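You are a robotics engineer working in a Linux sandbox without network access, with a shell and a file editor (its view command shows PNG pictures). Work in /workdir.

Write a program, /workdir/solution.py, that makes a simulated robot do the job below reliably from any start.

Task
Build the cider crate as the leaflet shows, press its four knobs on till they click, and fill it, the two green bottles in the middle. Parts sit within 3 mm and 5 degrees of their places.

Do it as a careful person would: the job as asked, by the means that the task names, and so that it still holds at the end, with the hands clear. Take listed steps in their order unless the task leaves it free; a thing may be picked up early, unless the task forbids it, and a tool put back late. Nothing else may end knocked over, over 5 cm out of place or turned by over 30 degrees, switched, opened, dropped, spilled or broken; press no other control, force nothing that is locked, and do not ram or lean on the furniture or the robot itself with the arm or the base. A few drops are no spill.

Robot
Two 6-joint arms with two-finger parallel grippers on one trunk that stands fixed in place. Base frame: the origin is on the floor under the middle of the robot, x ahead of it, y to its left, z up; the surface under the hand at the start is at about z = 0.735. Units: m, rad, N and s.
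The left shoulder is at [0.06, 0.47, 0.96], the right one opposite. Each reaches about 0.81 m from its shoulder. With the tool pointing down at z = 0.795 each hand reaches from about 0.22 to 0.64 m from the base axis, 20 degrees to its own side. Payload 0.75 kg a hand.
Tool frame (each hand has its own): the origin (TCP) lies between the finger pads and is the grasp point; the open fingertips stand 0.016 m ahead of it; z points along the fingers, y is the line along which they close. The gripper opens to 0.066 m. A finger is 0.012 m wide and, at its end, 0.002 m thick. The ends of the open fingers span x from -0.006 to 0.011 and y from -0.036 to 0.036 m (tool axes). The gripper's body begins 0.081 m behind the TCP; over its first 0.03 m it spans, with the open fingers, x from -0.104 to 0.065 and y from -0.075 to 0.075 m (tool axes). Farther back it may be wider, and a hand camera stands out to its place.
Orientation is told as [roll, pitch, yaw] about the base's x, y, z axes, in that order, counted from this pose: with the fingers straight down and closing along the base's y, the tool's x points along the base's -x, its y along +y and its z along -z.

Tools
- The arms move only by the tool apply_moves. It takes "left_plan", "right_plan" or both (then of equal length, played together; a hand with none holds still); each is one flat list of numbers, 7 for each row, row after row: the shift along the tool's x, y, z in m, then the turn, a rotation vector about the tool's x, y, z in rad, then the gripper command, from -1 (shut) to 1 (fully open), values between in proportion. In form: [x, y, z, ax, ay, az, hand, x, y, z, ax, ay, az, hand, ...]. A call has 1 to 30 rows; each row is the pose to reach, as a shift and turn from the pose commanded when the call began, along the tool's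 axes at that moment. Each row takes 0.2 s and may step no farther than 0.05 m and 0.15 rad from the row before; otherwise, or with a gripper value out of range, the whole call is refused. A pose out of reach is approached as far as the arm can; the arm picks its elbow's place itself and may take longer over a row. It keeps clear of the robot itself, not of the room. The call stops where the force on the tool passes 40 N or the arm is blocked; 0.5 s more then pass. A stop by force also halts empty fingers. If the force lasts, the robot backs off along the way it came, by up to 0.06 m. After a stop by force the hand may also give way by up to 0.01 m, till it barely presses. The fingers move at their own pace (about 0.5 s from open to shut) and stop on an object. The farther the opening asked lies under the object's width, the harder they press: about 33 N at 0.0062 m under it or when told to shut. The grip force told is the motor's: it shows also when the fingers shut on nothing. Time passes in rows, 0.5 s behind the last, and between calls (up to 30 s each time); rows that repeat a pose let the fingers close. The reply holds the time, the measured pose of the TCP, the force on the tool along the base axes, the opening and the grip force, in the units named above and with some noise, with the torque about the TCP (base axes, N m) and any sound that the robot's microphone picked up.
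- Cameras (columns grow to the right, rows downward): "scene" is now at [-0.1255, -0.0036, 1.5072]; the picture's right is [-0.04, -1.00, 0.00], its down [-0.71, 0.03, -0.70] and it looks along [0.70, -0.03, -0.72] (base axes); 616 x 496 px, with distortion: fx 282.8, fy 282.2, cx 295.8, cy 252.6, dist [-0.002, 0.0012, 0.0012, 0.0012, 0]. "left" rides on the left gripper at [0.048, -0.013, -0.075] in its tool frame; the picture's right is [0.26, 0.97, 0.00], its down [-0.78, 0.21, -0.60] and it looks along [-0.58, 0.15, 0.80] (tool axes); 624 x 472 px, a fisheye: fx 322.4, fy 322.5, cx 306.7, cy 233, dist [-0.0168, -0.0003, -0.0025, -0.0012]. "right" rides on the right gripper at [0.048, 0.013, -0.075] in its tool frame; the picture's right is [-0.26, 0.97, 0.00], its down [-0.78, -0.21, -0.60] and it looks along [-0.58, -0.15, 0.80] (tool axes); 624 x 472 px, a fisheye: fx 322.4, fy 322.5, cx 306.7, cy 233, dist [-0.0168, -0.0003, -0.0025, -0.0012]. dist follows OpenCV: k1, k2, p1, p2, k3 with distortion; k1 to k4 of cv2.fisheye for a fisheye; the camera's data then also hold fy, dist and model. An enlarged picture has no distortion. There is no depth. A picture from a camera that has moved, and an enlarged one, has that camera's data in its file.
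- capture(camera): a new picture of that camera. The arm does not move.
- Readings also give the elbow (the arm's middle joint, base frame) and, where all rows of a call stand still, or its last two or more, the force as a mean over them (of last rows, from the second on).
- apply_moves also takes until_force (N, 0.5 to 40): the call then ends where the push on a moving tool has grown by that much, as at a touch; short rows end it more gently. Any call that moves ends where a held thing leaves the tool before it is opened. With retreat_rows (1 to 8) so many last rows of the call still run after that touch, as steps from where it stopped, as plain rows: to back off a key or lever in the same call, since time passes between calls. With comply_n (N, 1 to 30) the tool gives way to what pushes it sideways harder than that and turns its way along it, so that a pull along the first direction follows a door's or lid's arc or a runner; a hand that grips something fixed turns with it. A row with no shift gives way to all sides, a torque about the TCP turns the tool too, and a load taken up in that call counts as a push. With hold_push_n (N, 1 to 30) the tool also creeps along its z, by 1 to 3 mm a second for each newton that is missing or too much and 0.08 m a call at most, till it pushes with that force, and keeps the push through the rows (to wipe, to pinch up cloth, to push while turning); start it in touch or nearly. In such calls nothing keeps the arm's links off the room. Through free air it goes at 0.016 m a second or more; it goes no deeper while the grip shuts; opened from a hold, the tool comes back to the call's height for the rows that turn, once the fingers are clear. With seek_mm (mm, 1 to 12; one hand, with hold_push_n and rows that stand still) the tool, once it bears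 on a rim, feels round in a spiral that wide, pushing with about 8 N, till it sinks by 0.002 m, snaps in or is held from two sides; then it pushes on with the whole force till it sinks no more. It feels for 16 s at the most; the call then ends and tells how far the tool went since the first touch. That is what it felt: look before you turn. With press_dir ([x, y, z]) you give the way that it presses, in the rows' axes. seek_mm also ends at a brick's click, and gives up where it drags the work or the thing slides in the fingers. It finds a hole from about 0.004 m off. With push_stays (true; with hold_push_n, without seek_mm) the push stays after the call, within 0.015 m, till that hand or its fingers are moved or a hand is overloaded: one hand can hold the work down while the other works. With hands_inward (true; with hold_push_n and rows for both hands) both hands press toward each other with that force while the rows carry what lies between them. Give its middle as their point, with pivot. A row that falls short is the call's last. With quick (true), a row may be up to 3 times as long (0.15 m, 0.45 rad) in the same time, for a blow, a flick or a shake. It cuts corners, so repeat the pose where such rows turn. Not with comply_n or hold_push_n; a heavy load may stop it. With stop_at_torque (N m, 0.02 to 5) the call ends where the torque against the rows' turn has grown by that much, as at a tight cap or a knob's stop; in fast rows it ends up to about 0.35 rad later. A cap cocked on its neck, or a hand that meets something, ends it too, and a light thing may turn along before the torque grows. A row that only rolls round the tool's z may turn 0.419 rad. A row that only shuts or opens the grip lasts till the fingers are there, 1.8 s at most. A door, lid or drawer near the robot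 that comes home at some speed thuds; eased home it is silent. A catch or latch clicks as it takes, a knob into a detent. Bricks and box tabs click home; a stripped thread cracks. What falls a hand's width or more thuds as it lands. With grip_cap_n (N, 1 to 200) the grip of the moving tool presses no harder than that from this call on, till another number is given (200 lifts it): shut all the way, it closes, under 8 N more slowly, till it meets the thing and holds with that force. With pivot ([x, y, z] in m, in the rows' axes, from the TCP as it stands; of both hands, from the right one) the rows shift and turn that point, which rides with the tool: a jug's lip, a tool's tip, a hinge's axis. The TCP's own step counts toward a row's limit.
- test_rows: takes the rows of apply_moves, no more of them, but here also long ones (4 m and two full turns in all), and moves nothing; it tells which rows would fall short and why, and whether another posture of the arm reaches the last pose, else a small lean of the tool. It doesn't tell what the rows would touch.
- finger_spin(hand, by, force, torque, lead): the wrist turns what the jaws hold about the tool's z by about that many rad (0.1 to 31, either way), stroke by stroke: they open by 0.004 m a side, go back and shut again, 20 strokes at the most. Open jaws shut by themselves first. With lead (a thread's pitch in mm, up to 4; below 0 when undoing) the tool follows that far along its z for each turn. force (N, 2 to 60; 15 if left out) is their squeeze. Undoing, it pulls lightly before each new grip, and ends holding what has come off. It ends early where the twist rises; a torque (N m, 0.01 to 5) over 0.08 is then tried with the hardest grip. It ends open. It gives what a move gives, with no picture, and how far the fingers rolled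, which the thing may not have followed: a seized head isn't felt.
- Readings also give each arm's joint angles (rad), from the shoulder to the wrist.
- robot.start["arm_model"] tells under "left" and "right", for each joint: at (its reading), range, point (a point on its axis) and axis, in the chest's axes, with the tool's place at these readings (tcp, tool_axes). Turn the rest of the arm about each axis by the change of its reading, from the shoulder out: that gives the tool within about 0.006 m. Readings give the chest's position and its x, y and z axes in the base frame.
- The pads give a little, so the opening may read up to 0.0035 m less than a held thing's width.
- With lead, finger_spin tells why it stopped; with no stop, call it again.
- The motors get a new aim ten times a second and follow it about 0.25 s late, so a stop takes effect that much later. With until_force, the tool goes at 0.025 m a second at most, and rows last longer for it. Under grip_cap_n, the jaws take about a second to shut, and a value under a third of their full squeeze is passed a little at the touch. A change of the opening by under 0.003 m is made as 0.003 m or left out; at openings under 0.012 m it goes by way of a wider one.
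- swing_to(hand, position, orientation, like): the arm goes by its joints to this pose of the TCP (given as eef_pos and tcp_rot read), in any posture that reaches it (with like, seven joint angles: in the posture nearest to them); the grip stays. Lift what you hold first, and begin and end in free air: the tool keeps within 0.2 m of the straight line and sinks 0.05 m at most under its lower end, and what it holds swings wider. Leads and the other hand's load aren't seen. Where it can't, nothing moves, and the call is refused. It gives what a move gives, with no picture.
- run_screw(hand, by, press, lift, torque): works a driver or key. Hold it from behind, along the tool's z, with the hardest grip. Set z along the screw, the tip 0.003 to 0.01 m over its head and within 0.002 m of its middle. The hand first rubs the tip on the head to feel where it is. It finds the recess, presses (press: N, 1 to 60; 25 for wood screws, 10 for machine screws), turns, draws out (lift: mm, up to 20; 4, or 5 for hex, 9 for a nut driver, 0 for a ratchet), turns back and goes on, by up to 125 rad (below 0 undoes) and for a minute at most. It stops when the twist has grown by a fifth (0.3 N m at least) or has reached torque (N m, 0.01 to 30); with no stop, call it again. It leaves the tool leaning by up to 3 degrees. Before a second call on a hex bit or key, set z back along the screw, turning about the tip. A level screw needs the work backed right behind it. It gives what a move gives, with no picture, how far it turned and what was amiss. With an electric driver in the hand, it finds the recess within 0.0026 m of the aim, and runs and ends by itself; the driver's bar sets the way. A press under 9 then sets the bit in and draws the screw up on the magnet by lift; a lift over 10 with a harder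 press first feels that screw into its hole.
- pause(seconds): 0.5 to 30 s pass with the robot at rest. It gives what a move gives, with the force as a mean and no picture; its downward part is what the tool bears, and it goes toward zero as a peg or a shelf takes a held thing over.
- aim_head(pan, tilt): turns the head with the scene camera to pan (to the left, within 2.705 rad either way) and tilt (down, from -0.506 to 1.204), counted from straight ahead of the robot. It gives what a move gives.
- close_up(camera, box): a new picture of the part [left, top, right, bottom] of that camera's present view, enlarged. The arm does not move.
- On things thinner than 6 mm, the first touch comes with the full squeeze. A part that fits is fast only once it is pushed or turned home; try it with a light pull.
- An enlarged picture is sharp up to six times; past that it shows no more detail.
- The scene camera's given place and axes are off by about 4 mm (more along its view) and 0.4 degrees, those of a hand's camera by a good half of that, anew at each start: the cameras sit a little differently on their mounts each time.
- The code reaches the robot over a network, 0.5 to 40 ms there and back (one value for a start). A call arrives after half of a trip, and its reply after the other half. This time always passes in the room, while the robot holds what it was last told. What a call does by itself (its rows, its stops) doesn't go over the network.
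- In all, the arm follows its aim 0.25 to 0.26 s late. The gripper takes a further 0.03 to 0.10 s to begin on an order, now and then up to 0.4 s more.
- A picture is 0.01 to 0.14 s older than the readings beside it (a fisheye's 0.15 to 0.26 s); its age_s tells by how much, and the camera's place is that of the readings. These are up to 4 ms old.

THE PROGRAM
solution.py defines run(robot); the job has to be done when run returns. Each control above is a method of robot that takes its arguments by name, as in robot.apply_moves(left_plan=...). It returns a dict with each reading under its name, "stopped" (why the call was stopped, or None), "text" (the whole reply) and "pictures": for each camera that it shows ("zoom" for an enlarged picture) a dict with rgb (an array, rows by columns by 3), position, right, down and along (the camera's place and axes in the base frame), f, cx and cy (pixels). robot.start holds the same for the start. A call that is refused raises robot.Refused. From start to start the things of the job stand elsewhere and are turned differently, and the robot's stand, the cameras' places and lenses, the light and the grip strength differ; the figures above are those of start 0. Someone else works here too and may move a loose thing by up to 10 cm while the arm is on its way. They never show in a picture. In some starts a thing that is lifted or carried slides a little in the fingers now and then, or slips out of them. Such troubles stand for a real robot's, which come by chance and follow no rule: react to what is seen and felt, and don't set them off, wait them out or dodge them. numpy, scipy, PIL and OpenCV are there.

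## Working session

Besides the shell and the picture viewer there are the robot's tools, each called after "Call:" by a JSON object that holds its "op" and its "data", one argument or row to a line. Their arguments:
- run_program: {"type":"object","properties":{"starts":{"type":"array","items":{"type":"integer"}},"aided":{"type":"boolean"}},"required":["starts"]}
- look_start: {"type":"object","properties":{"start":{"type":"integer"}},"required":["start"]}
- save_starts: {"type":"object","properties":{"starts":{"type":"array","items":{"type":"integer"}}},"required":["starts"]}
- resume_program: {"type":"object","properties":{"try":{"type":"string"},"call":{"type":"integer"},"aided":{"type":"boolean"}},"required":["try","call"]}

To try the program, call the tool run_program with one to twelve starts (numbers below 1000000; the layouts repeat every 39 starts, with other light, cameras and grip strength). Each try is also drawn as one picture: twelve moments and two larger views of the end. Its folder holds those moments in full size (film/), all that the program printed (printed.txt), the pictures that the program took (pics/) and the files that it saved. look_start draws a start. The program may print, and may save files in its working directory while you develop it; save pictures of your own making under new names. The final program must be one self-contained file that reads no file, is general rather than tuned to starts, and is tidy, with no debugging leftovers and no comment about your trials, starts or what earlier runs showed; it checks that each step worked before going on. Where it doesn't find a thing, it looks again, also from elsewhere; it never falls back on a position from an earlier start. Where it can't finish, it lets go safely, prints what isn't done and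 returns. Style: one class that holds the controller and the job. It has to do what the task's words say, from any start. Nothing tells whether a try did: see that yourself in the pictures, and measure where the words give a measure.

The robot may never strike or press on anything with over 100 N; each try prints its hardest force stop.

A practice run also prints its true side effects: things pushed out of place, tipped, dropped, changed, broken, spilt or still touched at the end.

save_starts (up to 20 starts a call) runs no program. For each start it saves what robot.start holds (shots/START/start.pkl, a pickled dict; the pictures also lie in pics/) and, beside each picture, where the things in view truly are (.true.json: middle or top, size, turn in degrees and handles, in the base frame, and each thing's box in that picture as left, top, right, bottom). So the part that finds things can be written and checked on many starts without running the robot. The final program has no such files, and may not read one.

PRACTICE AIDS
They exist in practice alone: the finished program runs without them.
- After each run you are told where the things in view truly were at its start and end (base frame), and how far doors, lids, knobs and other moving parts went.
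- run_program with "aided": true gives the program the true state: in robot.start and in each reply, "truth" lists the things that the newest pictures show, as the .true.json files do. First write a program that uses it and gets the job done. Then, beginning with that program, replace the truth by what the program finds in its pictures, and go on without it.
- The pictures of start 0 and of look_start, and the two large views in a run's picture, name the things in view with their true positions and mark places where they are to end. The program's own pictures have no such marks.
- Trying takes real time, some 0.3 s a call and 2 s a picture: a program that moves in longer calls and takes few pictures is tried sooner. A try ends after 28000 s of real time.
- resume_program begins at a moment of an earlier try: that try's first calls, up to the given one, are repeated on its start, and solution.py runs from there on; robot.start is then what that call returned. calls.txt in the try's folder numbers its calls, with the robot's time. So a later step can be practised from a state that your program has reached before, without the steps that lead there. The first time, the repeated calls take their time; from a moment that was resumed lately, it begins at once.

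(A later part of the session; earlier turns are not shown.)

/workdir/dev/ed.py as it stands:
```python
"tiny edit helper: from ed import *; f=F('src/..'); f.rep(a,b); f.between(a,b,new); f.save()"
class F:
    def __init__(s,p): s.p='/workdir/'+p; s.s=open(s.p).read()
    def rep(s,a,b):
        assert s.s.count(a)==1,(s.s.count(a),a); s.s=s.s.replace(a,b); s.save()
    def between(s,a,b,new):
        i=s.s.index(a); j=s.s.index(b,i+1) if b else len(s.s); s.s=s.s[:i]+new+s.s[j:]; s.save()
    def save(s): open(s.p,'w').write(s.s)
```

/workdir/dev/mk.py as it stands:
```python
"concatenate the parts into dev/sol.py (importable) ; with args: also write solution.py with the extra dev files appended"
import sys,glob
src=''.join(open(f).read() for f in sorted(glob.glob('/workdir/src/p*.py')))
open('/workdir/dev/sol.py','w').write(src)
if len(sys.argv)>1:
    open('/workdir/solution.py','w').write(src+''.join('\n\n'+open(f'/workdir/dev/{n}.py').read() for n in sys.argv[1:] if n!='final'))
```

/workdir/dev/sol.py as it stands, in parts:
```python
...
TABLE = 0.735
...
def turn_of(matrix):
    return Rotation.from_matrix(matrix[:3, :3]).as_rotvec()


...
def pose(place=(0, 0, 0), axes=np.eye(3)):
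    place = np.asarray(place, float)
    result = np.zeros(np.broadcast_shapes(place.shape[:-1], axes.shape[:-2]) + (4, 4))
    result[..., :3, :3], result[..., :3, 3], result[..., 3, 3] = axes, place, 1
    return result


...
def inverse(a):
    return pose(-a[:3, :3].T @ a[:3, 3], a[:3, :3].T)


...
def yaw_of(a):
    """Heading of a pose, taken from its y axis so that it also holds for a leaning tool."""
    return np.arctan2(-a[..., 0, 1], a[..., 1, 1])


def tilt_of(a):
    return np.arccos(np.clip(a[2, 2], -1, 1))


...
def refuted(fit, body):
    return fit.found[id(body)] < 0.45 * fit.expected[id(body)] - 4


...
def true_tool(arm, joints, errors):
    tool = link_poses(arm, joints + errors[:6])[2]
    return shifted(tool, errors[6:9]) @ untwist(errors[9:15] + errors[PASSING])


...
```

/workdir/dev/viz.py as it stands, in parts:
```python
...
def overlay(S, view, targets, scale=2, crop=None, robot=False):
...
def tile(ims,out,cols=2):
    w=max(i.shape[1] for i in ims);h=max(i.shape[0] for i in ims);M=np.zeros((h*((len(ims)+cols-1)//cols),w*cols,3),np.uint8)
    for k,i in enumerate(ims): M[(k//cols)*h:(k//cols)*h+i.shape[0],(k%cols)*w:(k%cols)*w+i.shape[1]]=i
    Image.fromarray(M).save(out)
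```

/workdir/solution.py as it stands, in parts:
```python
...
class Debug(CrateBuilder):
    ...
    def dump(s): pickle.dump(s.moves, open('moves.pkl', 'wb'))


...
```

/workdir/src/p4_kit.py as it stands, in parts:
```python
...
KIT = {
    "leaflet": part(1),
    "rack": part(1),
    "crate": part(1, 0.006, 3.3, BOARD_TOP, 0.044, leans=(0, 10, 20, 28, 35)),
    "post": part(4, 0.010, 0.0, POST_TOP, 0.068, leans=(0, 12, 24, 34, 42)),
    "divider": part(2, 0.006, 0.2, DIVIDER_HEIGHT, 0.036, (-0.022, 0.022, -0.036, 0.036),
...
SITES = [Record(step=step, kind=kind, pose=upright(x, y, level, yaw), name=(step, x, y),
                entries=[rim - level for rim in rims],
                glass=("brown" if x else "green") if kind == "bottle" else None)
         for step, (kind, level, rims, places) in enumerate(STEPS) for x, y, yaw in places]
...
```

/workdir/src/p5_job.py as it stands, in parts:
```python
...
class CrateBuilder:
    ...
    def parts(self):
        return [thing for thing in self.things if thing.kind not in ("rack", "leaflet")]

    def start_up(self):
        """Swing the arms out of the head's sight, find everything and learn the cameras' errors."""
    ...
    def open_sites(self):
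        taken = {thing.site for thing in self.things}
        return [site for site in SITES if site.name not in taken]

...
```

```bash
cd /workdir; export OMP_NUM_THREADS=1 OPENBLAS_NUM_THREADS=1; (python dev/kin.py $(seq 2 2 38) > v/kin_a.txt 2>&1 &) ; python dev/kin.py $(seq 3 2 37) > v/kin_b.txt 2>&1; sleep 30; cat v/kin_a.txt v/kin_b.txt | sort -n | sed -E 's/ (di|sh|lo|kn|bo)[<>][0-9]+:[01]\.[0-9]( |$)/ /g; s/ (di|sh|lo|kn|bo)[<>][0-9]+:[01]\.[0-9]( |$)/ /g;s/ (di|sh|lo|kn|bo)[<>][0-9]+:[01]\.[0-9]( |$)/ /g;s/ (di|sh|lo|kn|bo)[<>][0-9]+:[01]\.[0-9]( |$)/ /g;s/ (di|sh|lo|kn|bo)[<>][0-9]+:[01]\.[0-9]( |$)/ /g; s/(LONG|SHORT)([<>][0-9]+:[0-9.]+)\([^)]*\)\([^)]*\)/\1\2/g'
```

```text
2 26s 23 worst 2.0 LONG>0:1.8 LONG>0:1.7 CRATE>28:1.1(0.492 -0.041 -91)(0.366 -0.034 -180) sh<40:2.0 
3 26s 23 worst 2.0 LONG>0:1.8 LONG>10:2.0 CRATE<35:1.7(0.512 0.004 -89)(0.348 -0.016 -0) 
4 34s 40 worst 4.1 LONG<0:0.8 LONG<0:1.4 SHORT<20:4.1 CRATE<0:0.7(0.514 0.160 -180)(0.348 0.074 -180) KNOB>12:1.4(0.308 -0.389 0)(0.440 -0.450 165) KNOB>0:0.5(0.440 -0.450 165)(0.440 -0.525 -105) KNOB>0:0.5(0.440 -0.525 -105)(0.440 -0.600 -0) KNOB>0:0.5(0.440 -0.600 -0)(0.440 -0.525 -0) KNOB>0:0.5(0.440 -0.525 -0)(0.440 -0.600 -0) KNOB>0:0.5(0.440 -0.600 -0)(0.440 -0.525 -0) KNOB>0:0.5(0.440 -0.525 -0)(0.440 -0.600 -0) KNOB>0:0.5(0.440 -0.600 -0)(0.440 -0.525 -0) KNOB>0:0.5(0.440 -0.525 -0)(0.440 -0.600 -0) KNOB>0:0.5(0.440 -0.600 -0)(0.440 -0.525 -0) KNOB>0:0.5(0.440 -0.525 -0)(0.440 -0.600 -0) KNOB>0:0.5(0.440 -0.600 -0)(0.440 -0.525 -0) KNOB>0:0.5(0.440 -0.525 -0)(0.440 -0.600 -0) KNOB>0:0.5(0.440 -0.600 -0)(0.440 -0.525 -0) KNOB>0:0.5(0.440 -0.525 -0)(0.440 -0.600 -0) KNOB>0:0.5(0.440 -0.600 -0)(0.440 -0.525 -0) KNOB>0:0.5(0.440 -0.525 -0)(0.440 -0.600 -0) KNOB>0:0.5(0.440 -0.600 -0)(0.440 -0.525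 -0) KNOB>0:0.5(0.440 -0.525 -0)(0.440 -0.600 -0) KNOB>0:0.5(0.440 -0.600 -0)(0.440 -0.525 -0) KNOB>0:0.5(0.440 -0.525 -0)(0.440 -0.600 -0) KNOB>0:0.5(0.440 -0.600 -0)(0.440 -0.525 -0) KNOB>0:0.5(0.440 -0.525 -0)(0.440 -0.600 -0)
5 26s 23 worst 2.7 LONG>10:1.9 LONG>0:2.1 CRATE>35:2.7(0.528 -0.000 -92)(0.366 -0.016 -180) 
6 27s 23 worst 1.9 LONG>0:1.7 LONG>0:1.9 CRATE<35:1.4(0.511 0.027 -93)(0.348 -0.016 -0) 
7 24s 24 worst 5.5 LONG<0:1.0 LONG<0:4.1 CRATE<10:0.9(0.524 0.131 -94)(0.348 0.074 -0) KNOB>0:5.5(0.294 -0.295 -0)(0.240 -0.100 15) 
8 25s 24 worst 3.0 LONG<0:1.0 LONG<0:1.3 CRATE<0:0.7(0.447 0.097 -96)(0.348 0.092 -0) KNOB>12:3.0(0.269 -0.266 0)(0.240 -0.050 -30) 
9 48s 40 worst 4.2 LONG>0:1.4 LONG<10:4.2 CRATE>35:1.9(0.549 -0.050 -90)(0.384 -0.052 -165) sh<40:2.2 LONG<0:0.2 LONG<0:0.3 LONG<0:0.2 LONG<0:0.2 LONG<0:0.2 LONG<0:0.2 LONG<0:0.2 LONG<0:0.2 LONG<0:0.2 LONG<0:0.2 LONG<0:0.2 LONG<0:0.2 LONG<0:0.2 LONG<0:0.2 LONG<0:0.2 LONG<0:0.2 LONG<0:0.2 LONG<0:0.2 LONG<0:0.2 LONG<0:0.2 LONG<0:0.2 LONG<0:0.2 LONG<0:0.2 LONG<0:0.2 LONG<0:0.2 LONG<0:0.2 LONG<0:0.2 LONG<0:0.2
10 37s 26 worst 2.0 SHORT<0:1.4 SHORT<0:2.0 DRAG<0:0.7(0.550 0.018 -90)(0.528 0.051 -90) LONG>0:1.7 LONG>10:1.9 CRATE<35:1.3(0.528 0.051 -90)(0.348 -0.016 -0) 
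11 24s 24 worst 6.6 LONG<0:1.1 LONG<0:1.3 CRATE<20:0.9(0.521 0.109 -84)(0.348 0.074 -0) KNOB>12:6.6(0.299 -0.422 0)(0.240 -0.100 -135) 
12 21s 22 worst 3.0 LONG>0:1.8 LONG>10:2.0 CRATE<28:1.1(0.475 0.010 -89)(0.366 -0.016 -0) kn>42:3.0 FAIL there is no way to do the next step bottle['(0.366 -0.016 0)', '(0.366 -0.016 0)', '(0.366 -0.016 0)', '(0.366 -0.016 0)']
13 25s 25 worst 5.0 LONG<0:1.2 LONG>20:4.3 LONG>20:4.9 CRATE<35:1.4(0.524 0.030 -89)(0.366 0.038 -0) KNOB>24:5.0(0.258 -0.412 0)(0.440 -0.450 -180) kn>42:3.0!0.587 
14 23s 24 worst 6.1 LONG>30:4.9 LONG>30:6.1 CRATE<20:0.9(0.503 0.091 -91)(0.366 0.092 -0) lo<20:2.1 KNOB>12:4.2(0.260 -0.270 0)(0.240 -0.075 -30) 
15 24s 24 worst 5.0 LONG<0:2.0 LONG>10:2.1 CRATE<35:4.1(0.540 0.028 -97)(0.366 -0.016 -0)!0.594 LONG<0:5.0 lo<30:2.6!0.586 kn>34:2.1 
16 24s 24 worst 4.4 LONG<0:1.2 LONG>20:4.4 CRATE<20:1.0(0.538 0.098 -84)(0.366 0.074 -0) KNOB>24:4.1(0.394 -0.198 0)(0.240 -0.075 165) bo>52:2.9!0.586
17 23s 23 worst 3.3 LONG>0:1.8 LONG>10:2.3 CRATE<28:1.2(0.495 0.029 -94)(0.366 -0.016 -0) sh<10:3.3!0.596 kn>42:2.0 
18 20s 24 worst 1.9 LONG>0:1.3 LONG>0:1.5 CRATE>20:0.9(0.487 -0.068 -93)(0.366 -0.070 -180) SHORT<0:0.7 
19 11s 3 worst 3.6 di>24:3.6 LONG>0:1.2 FAIL there is no way to do the next step short['(0.531 -0.084 -100)', '(0.384 -0.124 15)', '(0.384 -0.124 15)', '(0.384 -0.124 15)']
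20 22s 23 worst 5.4 LONG>0:1.3 LONG>0:1.6 CRATE>28:1.1(0.510 -0.090 -74)(0.384 -0.052 -165) sh<40:5.4 kn>42:2.5 kn>34:3.7 
21 21s 23 worst 4.8 LONG>10:4.3 LONG>20:4.8 CRATE<28:1.1(0.494 0.028 101)(0.366 0.038 -180) kn>42:3.5!0.587 
22 23s 24 worst 5.7 LONG<0:1.0 LONG>30:5.7 CRATE<28:1.2(0.574 0.175 -97)(0.384 0.110 15) kn>42:2.9 KNOB>12:4.9(0.346 -0.440 0)(0.265 -0.075 105) 
23 24s 25 worst 3.8 LONG<0:1.3 LONG<0:3.2 BOTTLE>45:3.8(0.262 0.180 0)(0.340 -0.600 -165) CRATE<10:0.8(0.507 0.105 -86)(0.366 0.074 -0) CRATE>28:2.6(0.366 0.074 -0)(0.510 -0.448 60) 
24 22s 23 worst 3.7 LONG>10:1.9 LONG>0:2.0 CRATE>35:2.2(0.522 -0.015 -86)(0.366 -0.016 -180) sh<0:3.4 sh<40:3.7 kn>34:2.2 
25 29s 40 worst 4.4 LONG<0:1.3 LONG<0:4.4 CRATE<35:2.2(0.586 0.073 -79)(0.384 0.110 -15) kn>42:3.8!0.591 KNOB>12:1.6(0.309 -0.500 0)(0.415 -0.550 -180) KNOB>0:0.5(0.415 -0.550 -180)(0.415 -0.625 -75) KNOB>0:0.5(0.415 -0.625 -75)(0.490 -0.625 -0) KNOB>0:0.5(0.490 -0.625 -0)(0.415 -0.625 -0) KNOB>0:0.5(0.415 -0.625 -0)(0.490 -0.625 -0) KNOB>0:0.5(0.490 -0.625 -0)(0.415 -0.625 -0) KNOB>0:0.5(0.415 -0.625 -0)(0.490 -0.625 -0) KNOB>0:0.5(0.490 -0.625 -0)(0.415 -0.625 -0) KNOB>0:0.5(0.415 -0.625 -0)(0.490 -0.625 -0) KNOB>0:0.5(0.490 -0.625 -0)(0.415 -0.625 -0) KNOB>0:0.5(0.415 -0.625 -0)(0.490 -0.625 -0) KNOB>0:0.5(0.490 -0.625 -0)(0.415 -0.625 -0) KNOB>0:0.5(0.415 -0.625 -0)(0.490 -0.625 -0) KNOB>0:0.5(0.490 -0.625 -0)(0.415 -0.625 -0) KNOB>0:0.5(0.415 -0.625 -0)(0.490 -0.625 -0) KNOB>0:0.5(0.490 -0.625 -0)(0.415 -0.625 -0) KNOB>0:0.5(0.415 -0.625 -0)(0.490 -0.625 -0) KNOB>0:0.5(0.490 -0.625 -0)(0.415 -0.625 -0) KNOB>0:0.5(0.415 -0.625 -0)(0.490 -0.625 -0) KNOB>0:0.5(0.490 -0.625 -0)(0.415 -0.625 -0) KNOB>0:0.5(0.415 -0.625 -0)(0.490 -0.625 -0) KNOB>0:0.5(0.490 -0.625 -0)(0.415 -0.625 -0) KNOB>0:0.5(0.415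 -0.625 -0)(0.490 -0.625 -0) KNOB>0:0.5(0.490 -0.625 -0)(0.415 -0.625 -0)
26 24s 24 worst 5.2 LONG<0:1.0 LONG>30:5.2 CRATE<20:0.9(0.527 0.115 -85)(0.366 0.092 -0) KNOB>12:2.8(0.346 -0.240 0)(0.240 -0.050 135) 
27 22s 23 worst 2.2 LONG>0:1.4 LONG>0:1.4 CRATE>35:2.1(0.536 -0.029 -89)(0.384 -0.052 -165) kn>42:2.2 
28 22s 23 worst 2.4 LONG>0:1.9 LONG>0:2.0 CRATE<28:1.1(0.506 0.044 -90)(0.366 -0.016 -0) kn>34:2.4 
29 22s 23 worst 2.6 LONG>10:1.9 LONG>10:2.6 CRATE>35:1.3(0.504 -0.018 -89)(0.366 -0.016 -180) 
30 29s 40 worst 6.6 LONG<0:1.1 LONG>30:5.2 CRATE<20:0.9(0.530 0.110 -84)(0.366 0.110 -0) KNOB>0:6.6(0.322 -0.371 0)(0.415 -0.400 -15) KNOB>0:6.2(0.415 -0.400 -15)(0.440 -0.475 -15) KNOB>0:6.2(0.440 -0.475 -15)(0.440 -0.550 -0) KNOB>0:6.2(0.440 -0.550 -0)(0.515 -0.550 -0) KNOB>0:6.2(0.515 -0.550 -0)(0.440 -0.550 -0) KNOB>0:6.2(0.440 -0.550 -0)(0.515 -0.550 -0) KNOB>0:6.2(0.515 -0.550 -0)(0.440 -0.550 -0) KNOB>0:6.2(0.440 -0.550 -0)(0.515 -0.550 -0) KNOB>0:6.2(0.515 -0.550 -0)(0.440 -0.550 -0) KNOB>0:6.2(0.440 -0.550 -0)(0.515 -0.550 -0) KNOB>0:6.2(0.515 -0.550 -0)(0.440 -0.550 -0) KNOB>0:6.2(0.440 -0.550 -0)(0.515 -0.550 -0) KNOB>0:6.2(0.515 -0.550 -0)(0.440 -0.550 -0) KNOB>0:6.2(0.440 -0.550 -0)(0.515 -0.550 -0) KNOB>0:6.2(0.515 -0.550 -0)(0.440 -0.550 -0) KNOB>0:6.2(0.440 -0.550 -0)(0.515 -0.550 -0) KNOB>0:6.2(0.515 -0.550 -0)(0.440 -0.550 -0) KNOB>0:6.2(0.440 -0.550 -0)(0.515 -0.550 -0) KNOB>0:6.2(0.515 -0.550 -0)(0.440 -0.550 -0) KNOB>0:6.2(0.440 -0.550 -0)(0.515 -0.550 -0) KNOB>0:6.2(0.515 -0.550 -0)(0.440 -0.550 -0) KNOB>0:6.2(0.440 -0.550 -0)(0.515 -0.550 -0) KNOB>0:6.2(0.515 -0.550 -0)(0.440 -0.550 -0) KNOB>0:6.2(0.440 -0.550 -0)(0.515 -0.550 -0)
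31 23s 23 worst 3.2 LONG>10:1.4 LONG>0:1.7 CRATE>28:1.1(0.514 -0.031 -102)(0.384 -0.034 -165) sh<10:3.2!0.595 sh<20:2.2 kn>42:2.2 
32 22s 23 worst 2.7 LONG>0:1.8 LONG>20:2.7 CRATE>35:2.4(0.528 0.022 -104)(0.366 -0.016 -180) 
33 8s 1 worst 1.1 LONG<0:1.1 FAIL there is no way to do the next step divider['(0.384 0.164 150)', '(0.384 0.164 150)', '(0.384 0.164 150)', '(0.384 0.164 150)']
34 22s 23 worst 4.9 LONG<0:1.4 LONG>30:4.9 CRATE<35:1.3(0.614 0.122 -1)(0.366 0.038 -0) kn>42:2.9!0.587 bo>52:2.1 
35 22s 25 worst 3.9 LONG<0:1.1 LONG<10:1.4 CRATE<28:1.1(0.552 0.129 -92)(0.366 0.074 -0) LONG<40:2.7 KNOB>12:3.9(0.352 -0.268 0)(0.240 -0.075 15) 
36 18s 9 worst 4.3 LONG<0:1.4 LONG>20:4.3 CRATE<20:0.9(0.511 0.080 -82)(0.366 0.038 -0) FAIL there is no way to do the next step short['(0.366 0.038 0)', '(0.366 0.038 0)', '(0.366 0.038 0)', '(0.366 0.038 0)']
37 40s 30 worst 5.7 LONG>10:0.8 BOTTLE>30:2.0(0.647 -0.266 -69)(0.315 -0.675 180) DRAG>0:0.7(0.596 -0.061 86)(0.584 -0.077 86) CRATE>35:3.0(0.584 -0.077 86)(0.510 -0.574 75)!0.587 SHORT<30:5.5 SHORT<30:5.7 SHORT<0:1.5 SHORT<30:2.0 LONG<0:0.8 LONG<0:0.9 
38 21s 23 worst 3.0 LONG>0:1.9 LONG<0:2.3 CRATE<28:1.2(0.513 0.047 -92)(0.366 -0.016 -0) lo<40:3.0 
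```

```bash
cd /workdir
cat > dev/dbg.py <<'E'
import os, pickle, sys, time, traceback
sys.path.insert(0, '/workdir/dev')
import viz
np.set_printoptions(precision=1, suppress=True, linewidth=200)
S = Record(**globals())
LOG = open('log.txt', 'w', buffering=1)
def mm(a): return np.round(1e3*np.asarray(a), 1)
def where(T): return '(%.4f %.4f %.4f yaw %.1f tilt %.1f)' % (*T[:3,3], np.degrees(yaw_of(T)), np.degrees(min(tilt_of(T), np.pi-tilt_of(T))))
class Spy:
    def __init__(s, r): s.r = r; s.start = r.start; s.Refused = r.Refused; s.n = 0; s.last = r.start; s.spent = 0
    def __getattr__(s, name):
        def f(**k):
            s.n += 1; t = time.time(); out = getattr(s.r, name)(**k); s.spent += time.time() - t
            if 'time' in out: s.last = out
            if out.get('stopped'): print('   !! call', s.n, name, 'STOPPED', out['stopped'], file=LOG)
            for line in out.get('text', '').split('\n'):
                if any(w in line.lower() for w in ('sound', 'heard', 'microphone', 'click', 'thud')): print('   ~~ call', s.n, line, [k for k in out if not k.startswith(('left', 'right'))], file=LOG)
            return out
        return f
class Debug(CrateBuilder):
    def __init__(s, robot): super().__init__(Spy(robot)); s.t0 = time.time()
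    def say(s, *a): print('[%d %.0fs]' % (s.robot.n, s.robot.last['time']), *a, file=LOG)
    def follow(s, arm, joints, free=True, push=0.0):
        r = super().follow(arm, joints, free, push); T = true_tool(arm, np.array(joints[-1]), arm.errors)
        s.say('     ', arm.name[0], len(joints), 'rows' if free else 'ROWS', 'z %.1f' % (1e3*(arm.hand.pose[2,3]-TABLE)), 'miss', mm(arm.hand.pose[:3,3]-T[:3,3]), mm(turn_of(arm.hand.pose @ inverse(T))), 'F', arm.force, 'open %.1f' % (1e3*arm.opening), *(['push', push] if push else []))
        return r
    def lower(s, arm, frame, goal, stops, span):
        n = s.robot.n; h = super().lower(arm, frame, goal, stops, span); here = arm.hand.pose @ frame
        s.say('    lower', s.robot.n - n, 'calls, ends', mm((here-goal)[:3,3]), mm(turn_of(here @ inverse(goal))))
        return h
    def look(s, arm, beliefs=(), scene=None):
        h = arm.hand.pose; bodies = [x for x in s.parts() if any(x is b.body or x is b.base for b in beliefs)]; old = [b.pose for b in bodies]
        r = super().look(arm, beliefs, scene)
        bad = ['%s %d/%d' % (t.kind, r.found[id(t)], r.expected[id(t)]) for t in s.parts() if refuted(r, t)]
        s.say('    look', arm.name[0], 'hand', mm(arm.hand.pose[:3,3]-h[:3,3]), mm(turn_of(arm.hand.pose @ inverse(h))), '%d/%d' % (r.found[id(arm.hand)], r.expected[id(arm.hand)]),
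              'all %d/%d' % (sum(r.found.values()), sum(r.expected.values())), *(['REFUTED', bad] if bad else []))
        for b, o in zip(bodies, old):
            s.say('         ', b.kind, mm((b.pose-o)[:3,3]), mm(turn_of(b.pose @ inverse(o))), 'sd', mm(np.sqrt(np.diag(r.scatter[id(b)]))[:3]), '%d/%d' % (r.found[id(b)], r.expected[id(b)]))
        viz.tile([viz.overlay(S, v, s.parts() + [arm.hand], 1) for v in r.views], 'look_%04d.jpg' % s.robot.n, len(r.views))
        return r
    def pick(s, way):
        s.say('WAY', way.arm.name, way.thing.kind, way.site.name if way.site else '-', 'cost %.1f lean %.0f' % (way.cost, 180-np.degrees(tilt_of(way.grip))), where(way.thing.pose), where(way.goal))
        return super().pick(way)
    def advance(s):
        pickle.dump({k: v for k, v in vars(s).items() if k != 'robot'}, open('state_%04d.pkl' % s.robot.n, 'wb'))
        try: super().advance()
        except Exception as e: s.say('TROUBLE', repr(e)); raise
    def load(s, f):
        vars(s).update(pickle.load(open(f, 'rb'))); s.robot.n = int(f[-8:-4]); s.t0 = time.time()
    def end(s):
        for t in s.things: print('  ', t.kind, t.glass or '', t.site or '', where(t.pose), file=LOG)
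        print('real %.0f s, in calls %.0f s; open sites %d' % (time.time()-s.t0, s.robot.spent, len(s.open_sites())))
E
cat > dev/x3.py <<'E'
def run(robot):
    b=Debug(robot)
    try:
        b.start_up()
        while b.open_sites()[0].kind!='knob': b.advance()
        pickle.dump({k: v for k, v in vars(b).items() if k != 'robot'}, open('state_%04d.pkl' % b.robot.n, 'wb'))
    except Exception: traceback.print_exc()
    finally: b.end()
E
python dev/mk.py dbg x3
```

```text
(no output)
```

Call:
{"op": "run_program", "data": {
  "starts": [0]
}}

```text
start 0: the program ran to its end; ended at 146 s after 79 calls; force stops 1, the hardest at 40 N; side effects: porch crate base is still touched; picture: runs/011_start0/film.png
truly, at the start (base frame, m): crate floor middle [0.517, 0.026, 0.785], turned -96.0 degrees; short slat middle [0.532, 0.208, 0.744], turned 0.0 degrees; long slat middle [0.273, 0.27, 0.744], turned -93.0 degrees; short slat middle [0.516, 0.261, 0.744], turned 1.0 degrees; long slat middle [0.351, 0.31, 0.744], turned 105.0 degrees; short slat middle [0.52, 0.312, 0.744], turned 0.0 degrees; long slat middle [0.277, -0.005, 0.744], turned -88.0 degrees; short slat middle [0.598, 0.43, 0.744], turned -78.0 degrees; long slat middle [0.374, 0.042, 0.744], turned -86.0 degrees; cross divider middle [0.34, -0.18, 0.773], turned 0.0 degrees; cross divider middle [0.34, -0.23, 0.773], turned 0.0 degrees; stubby cider bottle middle [0.464, -0.202, 0.82], turned -102.0 degrees; stubby apple juice bottle middle [0.511, -0.296, 0.82], turned -77.0 degrees; stubby cider bottle middle [0.471, -0.39, 0.82], turned 147.0 degrees; stubby cider bottle middle [0.58, -0.191, 0.82], turned -66.0 degrees; stubby apple juice bottle middle [0.608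, -0.301, 0.82], turned 98.0 degrees
truly, at the end (base frame, m): crate floor middle [0.513, 0.026, 0.788], turned -96.0 degrees; short slat middle [0.532, 0.208, 0.744], turned 0.0 degrees; long slat middle [0.273, 0.27, 0.744], turned -93.0 degrees; short slat middle [0.516, 0.261, 0.744], turned 1.0 degrees; long slat middle [0.351, 0.31, 0.744], turned 105.0 degrees; short slat middle [0.52, 0.312, 0.744], turned 0.0 degrees; long slat middle [0.447, -0.529, 0.744], turned -180.0 degrees; short slat middle [0.598, 0.43, 0.744], turned -78.0 degrees; long slat middle [0.441, 0.474, 0.744], turned 91.0 degrees; cross divider middle [0.34, -0.18, 0.773], turned 0.0 degrees; cross divider middle [0.34, -0.23, 0.773], turned 0.0 degrees; stubby cider bottle middle [0.464, -0.202, 0.82], turned -102.0 degrees; stubby apple juice bottle middle [0.511, -0.296, 0.82], turned -77.0 degrees; stubby cider bottle middle [0.471, -0.39, 0.82], turned 147.0 degrees; stubby cider bottle middle [0.58, -0.191, 0.82], turned -66.0 degrees; stubby apple juice bottle middle [0.608, -0.301, 0.82], turned 98.0 degrees
Traceback (most recent call last):
  File "solution.py", line 1563, in run
    while b.open_sites()[0].kind!='knob': b.advance()
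                                          ~~~~~~~~~^^
  File "solution.py", line 1550, in advance
    try: super().advance()
         ~~~~~~~~~~~~~~~^^
  File "solution.py", line 1487, in advance
    self.take(self.transfer, ways)
    ~~~~~~~~~^^^^^^^^^^^^^^^^^^^^^
  File "solution.py", line 1472, in take
    action(way)
    ~~~~~~^^^^^
  File "solution.py", line 1427, in transfer
    self.move(arm, raised(arm.hand.pose, 0.025))
    ~~~~~~~~~^^^^^^^^^^^^^^^^^^^^^^^^^^^^^^^^^^^
  File "solution.py", line 1078, in move
    self.follow(arm, joints_for(arm, sweep(arm, arm.hand.pose, goal, 0.012)), free)
    ~~~~~~~~~~~^^^^^^^^^^^^^^^^^^^^^^^^^^^^^^^^^^^^^^^^^^^^^^^^^^^^^^^^^^^^^^^^^^^^
  File "solution.py", line 1528, in follow
    r = super().follow(arm, joints, free, push); T = true_tool(arm, np.array(joints[-1]), arm.errors)
  File "solution.py", line 1071, in follow
    reply = self.send(arm, link_poses(arm, aims)[2])
  File "solution.py", line 1053, in send
    raise RuntimeError(f"the {arm.name} arm was stopped: {reply['stopped']}")
RuntimeError: the left arm was stopped: stopped in row 5 (left hand): the force on the tool passed its limit at 40 N (the readings are from after the stop); the commanded pose is now the measured one
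real 161 s, in calls 133 s; open sites 20
```

```bash
cd /workdir; cat runs/011_start0/log.txt | head -120 | cut -c1-170; tail -3 runs/011_start0/calls.txt | cut -c1-600
```

```text
[8 23s]       l 13 rows z 264.9 miss [0.2 1.1 0. ] [ 0. -2.  2.] F [1.2 0.5 5.2] open 65.9
[10 23s]     look l hand [-1.3 -2.3  1.3] [-43.6 -25.8  28.2] 23/31 all 898/983
[11 27s]       l 13 rows z 305.0 miss [-0.3 -0.5  0.1] [-0.1  2.6 -2.4] F [-4.3 -1.9 -5.4] open 65.9
[12 31s]       r 13 rows z 264.3 miss [-0.9 -1.3 -0.6] [-3.  0.  0.] F [1.  0.4 3.8] open 65.9
[14 31s]     look r hand [-3.6  6.8 -0.2] [ 36.6 -12.  -32.4] 23/27 all 832/955
[15 35s]       r 13 rows z 308.7 miss [ 2.8 -0.1  3.8] [-1.3 -3.9 -0.3] F [-3.2  0.8  1.5] open 65.9
[15 35s] WAY right long - cost 1.8 lean 0 (0.2757 -0.0023 0.7350 yaw -88.6 tilt 0.0) (0.4400 -0.5250 0.7350 yaw -180.0 tilt 0.0)
[17 52s]       r 35 rows z 61.1 miss [-3.4 -5.2 -2.9] [-12.1   4.3  -3.6] F [ -5.  -12.3   0.9] open 50.0
[18 52s]     look r hand [1.3 2.3 1.6] [ 9.1 -2.4  1.7] 22/28 all 659/738
[18 52s]           long [-0.1  0.1  0. ] [-0.  -0.  -0.5] sd [0.6 0.2 0.1] 115/117
[19 54s]       r 1 rows z 41.3 miss [ 0.2  1.5 -0.7] [ 6.1 -0.6  7.2] F [-3.6 -7.2  3.9] open 36.0
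[20 55s]       r 1 rows z 27.7 miss [0.5 0.5 0.7] [ 1.2 -2.2 -1.3] F [ -4.6 -10.    4.3] open 36.0
[21 56s]       r 1 rows z 20.5 miss [0.5 0.5 0.5] [ 2.3 -3.   0.3] F [-3.8 -8.6  3.3] open 36.0
[21 56s]     lower 3 calls, ends [0.6 0.6 0.5] [-1.4 -1.3  0.2]
[23 58s]       r 3 rows z 43.9 miss [ 0.2  1.4 -1.2] [-2.7  2.7  1.7] F [ 0.3  0.5 -7.4] open 20.9
[25 68s]       r 41 rows z 44.5 miss [-3.6 -1.8 -0.5] [ 3.1  4.1 -8.1] F [ 0.4 -0.7  4. ] open 20.9
[27 68s]     look r hand [-4.4 -2.9 -0.7] [0.1 2.1 4.7] 14/31 all 337/407
[27 68s]           long [-7.4 -2.9  0.6] [-5.7  0.4  4.8] sd [0.8 0.5 0.7] 195/204
[28 70s]       r 1 rows z 25.5 miss [-4.2 -1.5 -1.2] [-1.4 16.7  4.2] F [-6.6  0.7  4.1] open 20.9
[29 71s]       r 1 rows z 25.4 miss [-0.8  0.2 -1. ] [-1.3 -1.2 -3.1] F [-6.4  0.8  4. ] open 20.9
[30 72s]       r 1 rows z 23.3 miss [-0.2  0.7  0.6] [ 0.8  0.9 -2.3] F [-6.6  0.1  3.6] open 20.9
[31 73s]       r 1 rows z 22.7 miss [0.5 0.9 0. ] [-1.1 -2.1 -3.3] F [-4.5  0.2  4.4] open 20.9
[32 74s]       r 1 rows z 22.7 miss [0.1 0.9 0. ] [ 0.9  0.9 -3.3] F [-6.4  0.6  2.8] open 20.9
[33 75s]       r 1 rows z 22.3 miss [-0.4  0.4 -0.4] [0.5 3.1 7.8] F [-6.6  2.1  3.2] open 20.9
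[34 76s]       r 1 rows z 22.1 miss [-0.5 -0.3 -0.3] [1.3 1.9 3.7] F [-4.4  0.5  2.6] open 20.9
[35 77s]       r 1 rows z 20.6 miss [ 1.2 -0.5  3.9] [-0.5  1.3  1.8] F [-8.6  0.7 13.3] open 20.9
[35 77s]     lower 8 calls, ends [ 1.2 -0.5  2. ] [-0.3  2.8  1.8]
[36 78s]       r 1 ROWS z 20.6 miss [ 0.5 -0.   0. ] [ 1.  -2.   0.9] F [-6.7  1.2  4.4] open 20.9
[38 81s]       r 4 rows z 66.2 miss [1.1 0.2 1.8] [-4.  -7.5 -0.3] F [ 0.9 -0.4 -6.4] open 36.0
[40 81s]     look r hand [ 0.1 -1.2 -0.7] [ 5.5  4.6 -2.9] 37/55 all 2498/2731
[40 81s]           long [ 3.4 -1.6  0. ] [-0.  -0.  -0.3] sd [0.5 0.2 0.1] 280/296
[40 81s] WAY left long - cost 2.3 lean 10 (0.3729 0.0436 0.7350 yaw -86.3 tilt 0.0) (0.4400 0.4750 0.7350 yaw 90.0 tilt 0.0)
[41 88s]       r 20 rows z 312.5 miss [ 4.  -0.6  7.6] [ -3.3 -23.6   5.7] F [ 7.2 -2.   1.8] open 36.0
[43 96s]       l 34 rows z 64.0 miss [ 0.8  1.6 -1.2] [ 7.9  9.6 -0.2] F [-7.7  9.7  3.7] open 50.0
[44 96s]     look l hand [-3.   1.4 -3.9] [ -7.6 -20.8   3.1] 24/33 all 407/515
[44 96s]           long [ 0.5  3.3 -0. ] [ 0.   0.  -3.6] sd [0.6 0.2 0.1] 111/112
[45 98s]       l 1 rows z 43.1 miss [-0.6  1.  -0.1] [ 3.2  1.5 -0.6] F [-7.8  9.3  3.6] open 36.0
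[46 99s]       l 1 rows z 27.0 miss [ 0.1  0.5 -1.2] [3.6 1.1 0.2] F [-7.2  9.4  4. ] open 36.0
[47 100s]       l 1 rows z 21.7 miss [ 0.6 -0.2  0.5] [2.7 0.1 0.9] F [-7.9 10.   3.8] open 36.0
[47 100s]     lower 3 calls, ends [ 0.6 -0.2  0.5] [3.7 0.9 0.4]
[49 102s]       l 3 rows z 44.2 miss [ 1.4 -1.7 -2.6] [-11.2  -6.9  -2.8] F [ 6.5 -7.7 -8.1] open 20.9
[51 112s]       l 40 rows z 48.2 miss [-0.8  0.2  2. ] [ 1.7 -5.2  6. ] F [2.7 0.1 4.5] open 20.9
[53 112s]     look l hand [-2.4  1.5  1.5] [ -3.2 -10.7  -0.7] 14/38 all 440/547
[53 112s]           long [-2.7  3.2 -0.7] [-6.7 -2.  -0.6] sd [0.3 0.3 0.3] 263/270
[54 113s]       l 1 rows z 29.2 miss [-5.2 -0.8 -2.2] [-4.6  2.8 -0.8] F [-5.7  0.   4.9] open 20.9
[55 115s]       l 1 rows z 30.1 miss [-2.2  0.3 -1.3] [2.2 8.6 0.2] F [-9.6  1.4  2. ] open 20.9
[56 116s]       l 1 rows z 30.9 miss [-0.1  0.  -0.1] [ 1.3  1.6 -2.8] F [-6.8  0.9  2.9] open 20.9
[57 117s]       l 1 rows z 27.5 miss [-0.6 -0.9  0.2] [1.8 6.2 2.3] F [-9.2  0.7  4.2] open 20.9
[58 118s]       l 1 rows z 27.9 miss [ 0.3 -0.6  0.5] [ 1.5 -2.  -2.8] F [-3.8  0.2  2.1] open 20.9
[59 119s]       l 1 rows z 27.6 miss [ 0.6 -0.7  0.3] [-3.3 -3.6 -1.1] F [-1.6 -0.5  1.1] open 20.9
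[60 120s]       l 1 rows z 27.6 miss [ 0.8 -0.7  0.3] [-3.1 -3.  -3.1] F [-1.  -0.4  2.6] open 20.9
[61 121s]       l 1 rows z 27.6 miss [-0.1  0.5  0.2] [2.4 0.6 4.6] F [-7.7  1.1  2.2] open 20.9
[62 122s]       l 1 rows z 23.4 miss [0.4 0.6 2.1] [4.3 0.5 4.8] F [-9.1  0.1  9.3] open 20.9
[62 122s]     lower 9 calls, ends [0.5 0.7 0.1] [4.8 6.9 5. ]
[63 124s]       l 1 ROWS z 23.5 miss [0.7 0.2 0.1] [ 0.8 -1.9  1.6] F [-9.   0.9  2.6] open 20.9
[65 126s]       l 4 rows z 68.4 miss [0.9 0.1 0.9] [-2.4 -5.3 -1.2] F [-1.   0.6 -7.3] open 36.0
[67 126s]     look l hand [0.9 0.1 0.6] [-1.3  3.9  2. ] 39/48 all 2502/2749
[67 126s]           long [2.6 1.4 0. ] [-0.   0.   7.1] sd [0.5 0.2 0.1] 304/312
[67 126s] WAY left crate - cost 2.3 lean 35 (0.5173 0.0273 0.7349 yaw -96.0 tilt 0.0) (0.3660 -0.0160 0.7350 yaw -0.0 tilt 0.0)
[69 136s]       l 36 rows z 122.6 miss [0.6 0.1 1.9] [-2.7 -4.5 -5.8] F [-19.4  13.1   0.5] open 32.8
[70 136s]     look l hand [-2.3 -1.3 -0.3] [-4.7  0.   0.2] 9/16 all 412/517
[70 136s]           crate [-1.6 -2.5  0. ] [-0.   0.  -0.8] sd [0.6 0.7 0.1] 184/208
[71 137s]       l 1 rows z 97.6 miss [ 2.2  0.6 -1.1] [-1.3 -0.8 -2.2] F [-17.6  12.7   2.9] open 19.8
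[72 138s]       l 1 rows z 72.1 miss [ 2.4 -4.4  3.2] [ -6.2 -11.6   6.3] F [0.  0.4 4.2] open 19.8
[73 140s]       l 1 rows z 67.8 miss [-2.1 -1.7 -1. ] [ 2.6  5.  -1.1] F [-3.2  1.6  2. ] open 19.8
[74 141s]       l 1 rows z 63.0 miss [-1.6  1.8 -5.3] [5.4 3.2 0.3] F [11.4 -7.9  0.3] open 19.8
[75 142s]       l 1 rows z 67.1 miss [-0.8  1.5 -1.7] [ 1.2  9.3 -2.7] F [-15.   11.    1.2] open 19.8
[76 143s]       l 1 rows z 66.5 miss [1.9 1.  4.6] [ 0.7 -4.4 -0.4] F [-14.2   9.6   3.7] open 19.8
[77 144s]       l 1 rows z 64.7 miss [ 0.4 -1.5  2.8] [-0.5 -8.6  1.8] F [-13.6   9.7   3.8] open 19.8
[77 144s]     lower 7 calls, ends [ 0.5 -1.5  2.8] [ 2.3 -4.9 -9. ]
   !! call 79 apply_moves STOPPED stopped in row 5 (left hand): the force on the tool passed its limit at 40 N (the readings are from after the stop); the commanded pose 
[79 146s] TROUBLE RuntimeError('the left arm was stopped: stopped in row 5 (left hand): the force on the tool passed its limit at 40 N (the readings are from after the st
   leaflet   (0.6701 -0.0882 0.7349 yaw -94.4 tilt 0.0)
   crate   (0.5084 0.0232 0.7403 yaw -96.0 tilt 2.1)
   long   (0.3518 0.3121 0.7350 yaw -74.9 tilt 0.0)
   long   (0.4434 -0.5266 0.7350 yaw 180.0 tilt 0.0)
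   long   (0.2734 0.2725 0.7350 yaw -93.5 tilt 0.0)
   long   (0.4426 0.4764 0.7350 yaw 90.4 tilt 0.0)
   short   (0.5314 0.2090 0.7350 yaw 179.8 tilt 0.0)
   short   (0.5159 0.2621 0.7350 yaw -179.4 tilt 0.0)
   short   (0.5201 0.3133 0.7350 yaw 179.7 tilt 0.0)
   short   (0.5991 0.4313 0.7350 yaw -78.6 tilt 0.0)
   divider   (0.3380 -0.2280 0.7430 yaw 179.8 tilt 0.0)
   divider   (0.3381 -0.1780 0.7430 yaw -0.2 tilt 0.0)
   bottle brown  (0.5778 -0.3968 0.7350 yaw 0.0 tilt 0.0)
   bottle green  (0.5078 -0.2939 0.7350 yaw 0.0 tilt 0.0)
   bottle green  (0.6037 -0.2996 0.7350 yaw 0.0 tilt 0.0)
   bottle brown  (0.4669 -0.3877 0.7350 yaw -0.0 tilt 0.0)
   bottle brown  (0.4608 -0.1998 0.7350 yaw -0.0 tilt 0.0)
   bottle brown  (0.5770 -0.1902 0.7350 yaw 0.0 tilt 0.0)
   knob   (0.3184 -0.2972 0.7350 yaw -0.0 tilt 0.0)
   knob   (0.3718 -0.3151 0.7350 yaw -0.0 tilt 0.0)
   knob   (0.3910 -0.3597 0.7350 yaw -0.0 tilt 0.0)
   knob   (0.2957 -0.4451 0.7350 yaw 0.0 tilt 0.0)
   rack   (0.3381 -0.2030 0.7350 yaw 179.8 tilt 0.0)
77 144.0 s apply_moves
78 144.9 s apply_moves
79 146.4 s apply_moves
```

```bash
cd /workdir && ls && wc -l src/*.py dev/*.py
```

```text
dev
lay
mont.py
pics
runs
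shots
solution.py
src
start0
sv
v
   540 src/p1_geometry.py
   106 src/p2_finding.py
   205 src/p3_arms.py
   129 src/p4_kit.py
   522 src/p5_job.py
    61 dev/base.py
    52 dev/dbg.py
    18 dev/e1.py
    33 dev/e2.py
    27 dev/e3.py
    17 dev/e4.py
     8 dev/ed.py
    41 dev/kin.py
    20 dev/lay.py
     7 dev/m1.py
     5 dev/m2.py
    10 dev/m3.py
     6 dev/mk.py
    23 dev/mklay.py
   349 dev/old_p4.py
    11 dev/plot.py
  1502 dev/sol.py
    22 dev/t1.py
    24 dev/t2.py
    48 dev/t3.py
    24 dev/t4.py
    26 dev/t5.py
    21 dev/t6.py
    25 dev/t7.py
    36 dev/t8.py
    22 dev/t9.py
    18 dev/u1.py
    26 dev/u2.py
    20 dev/u3.py
    22 dev/u4.py
    17 dev/u5.py
    20 dev/viz.py
    30 dev/x1.py
    21 dev/x2.py
     8 dev/x3.py
  4122 total
```

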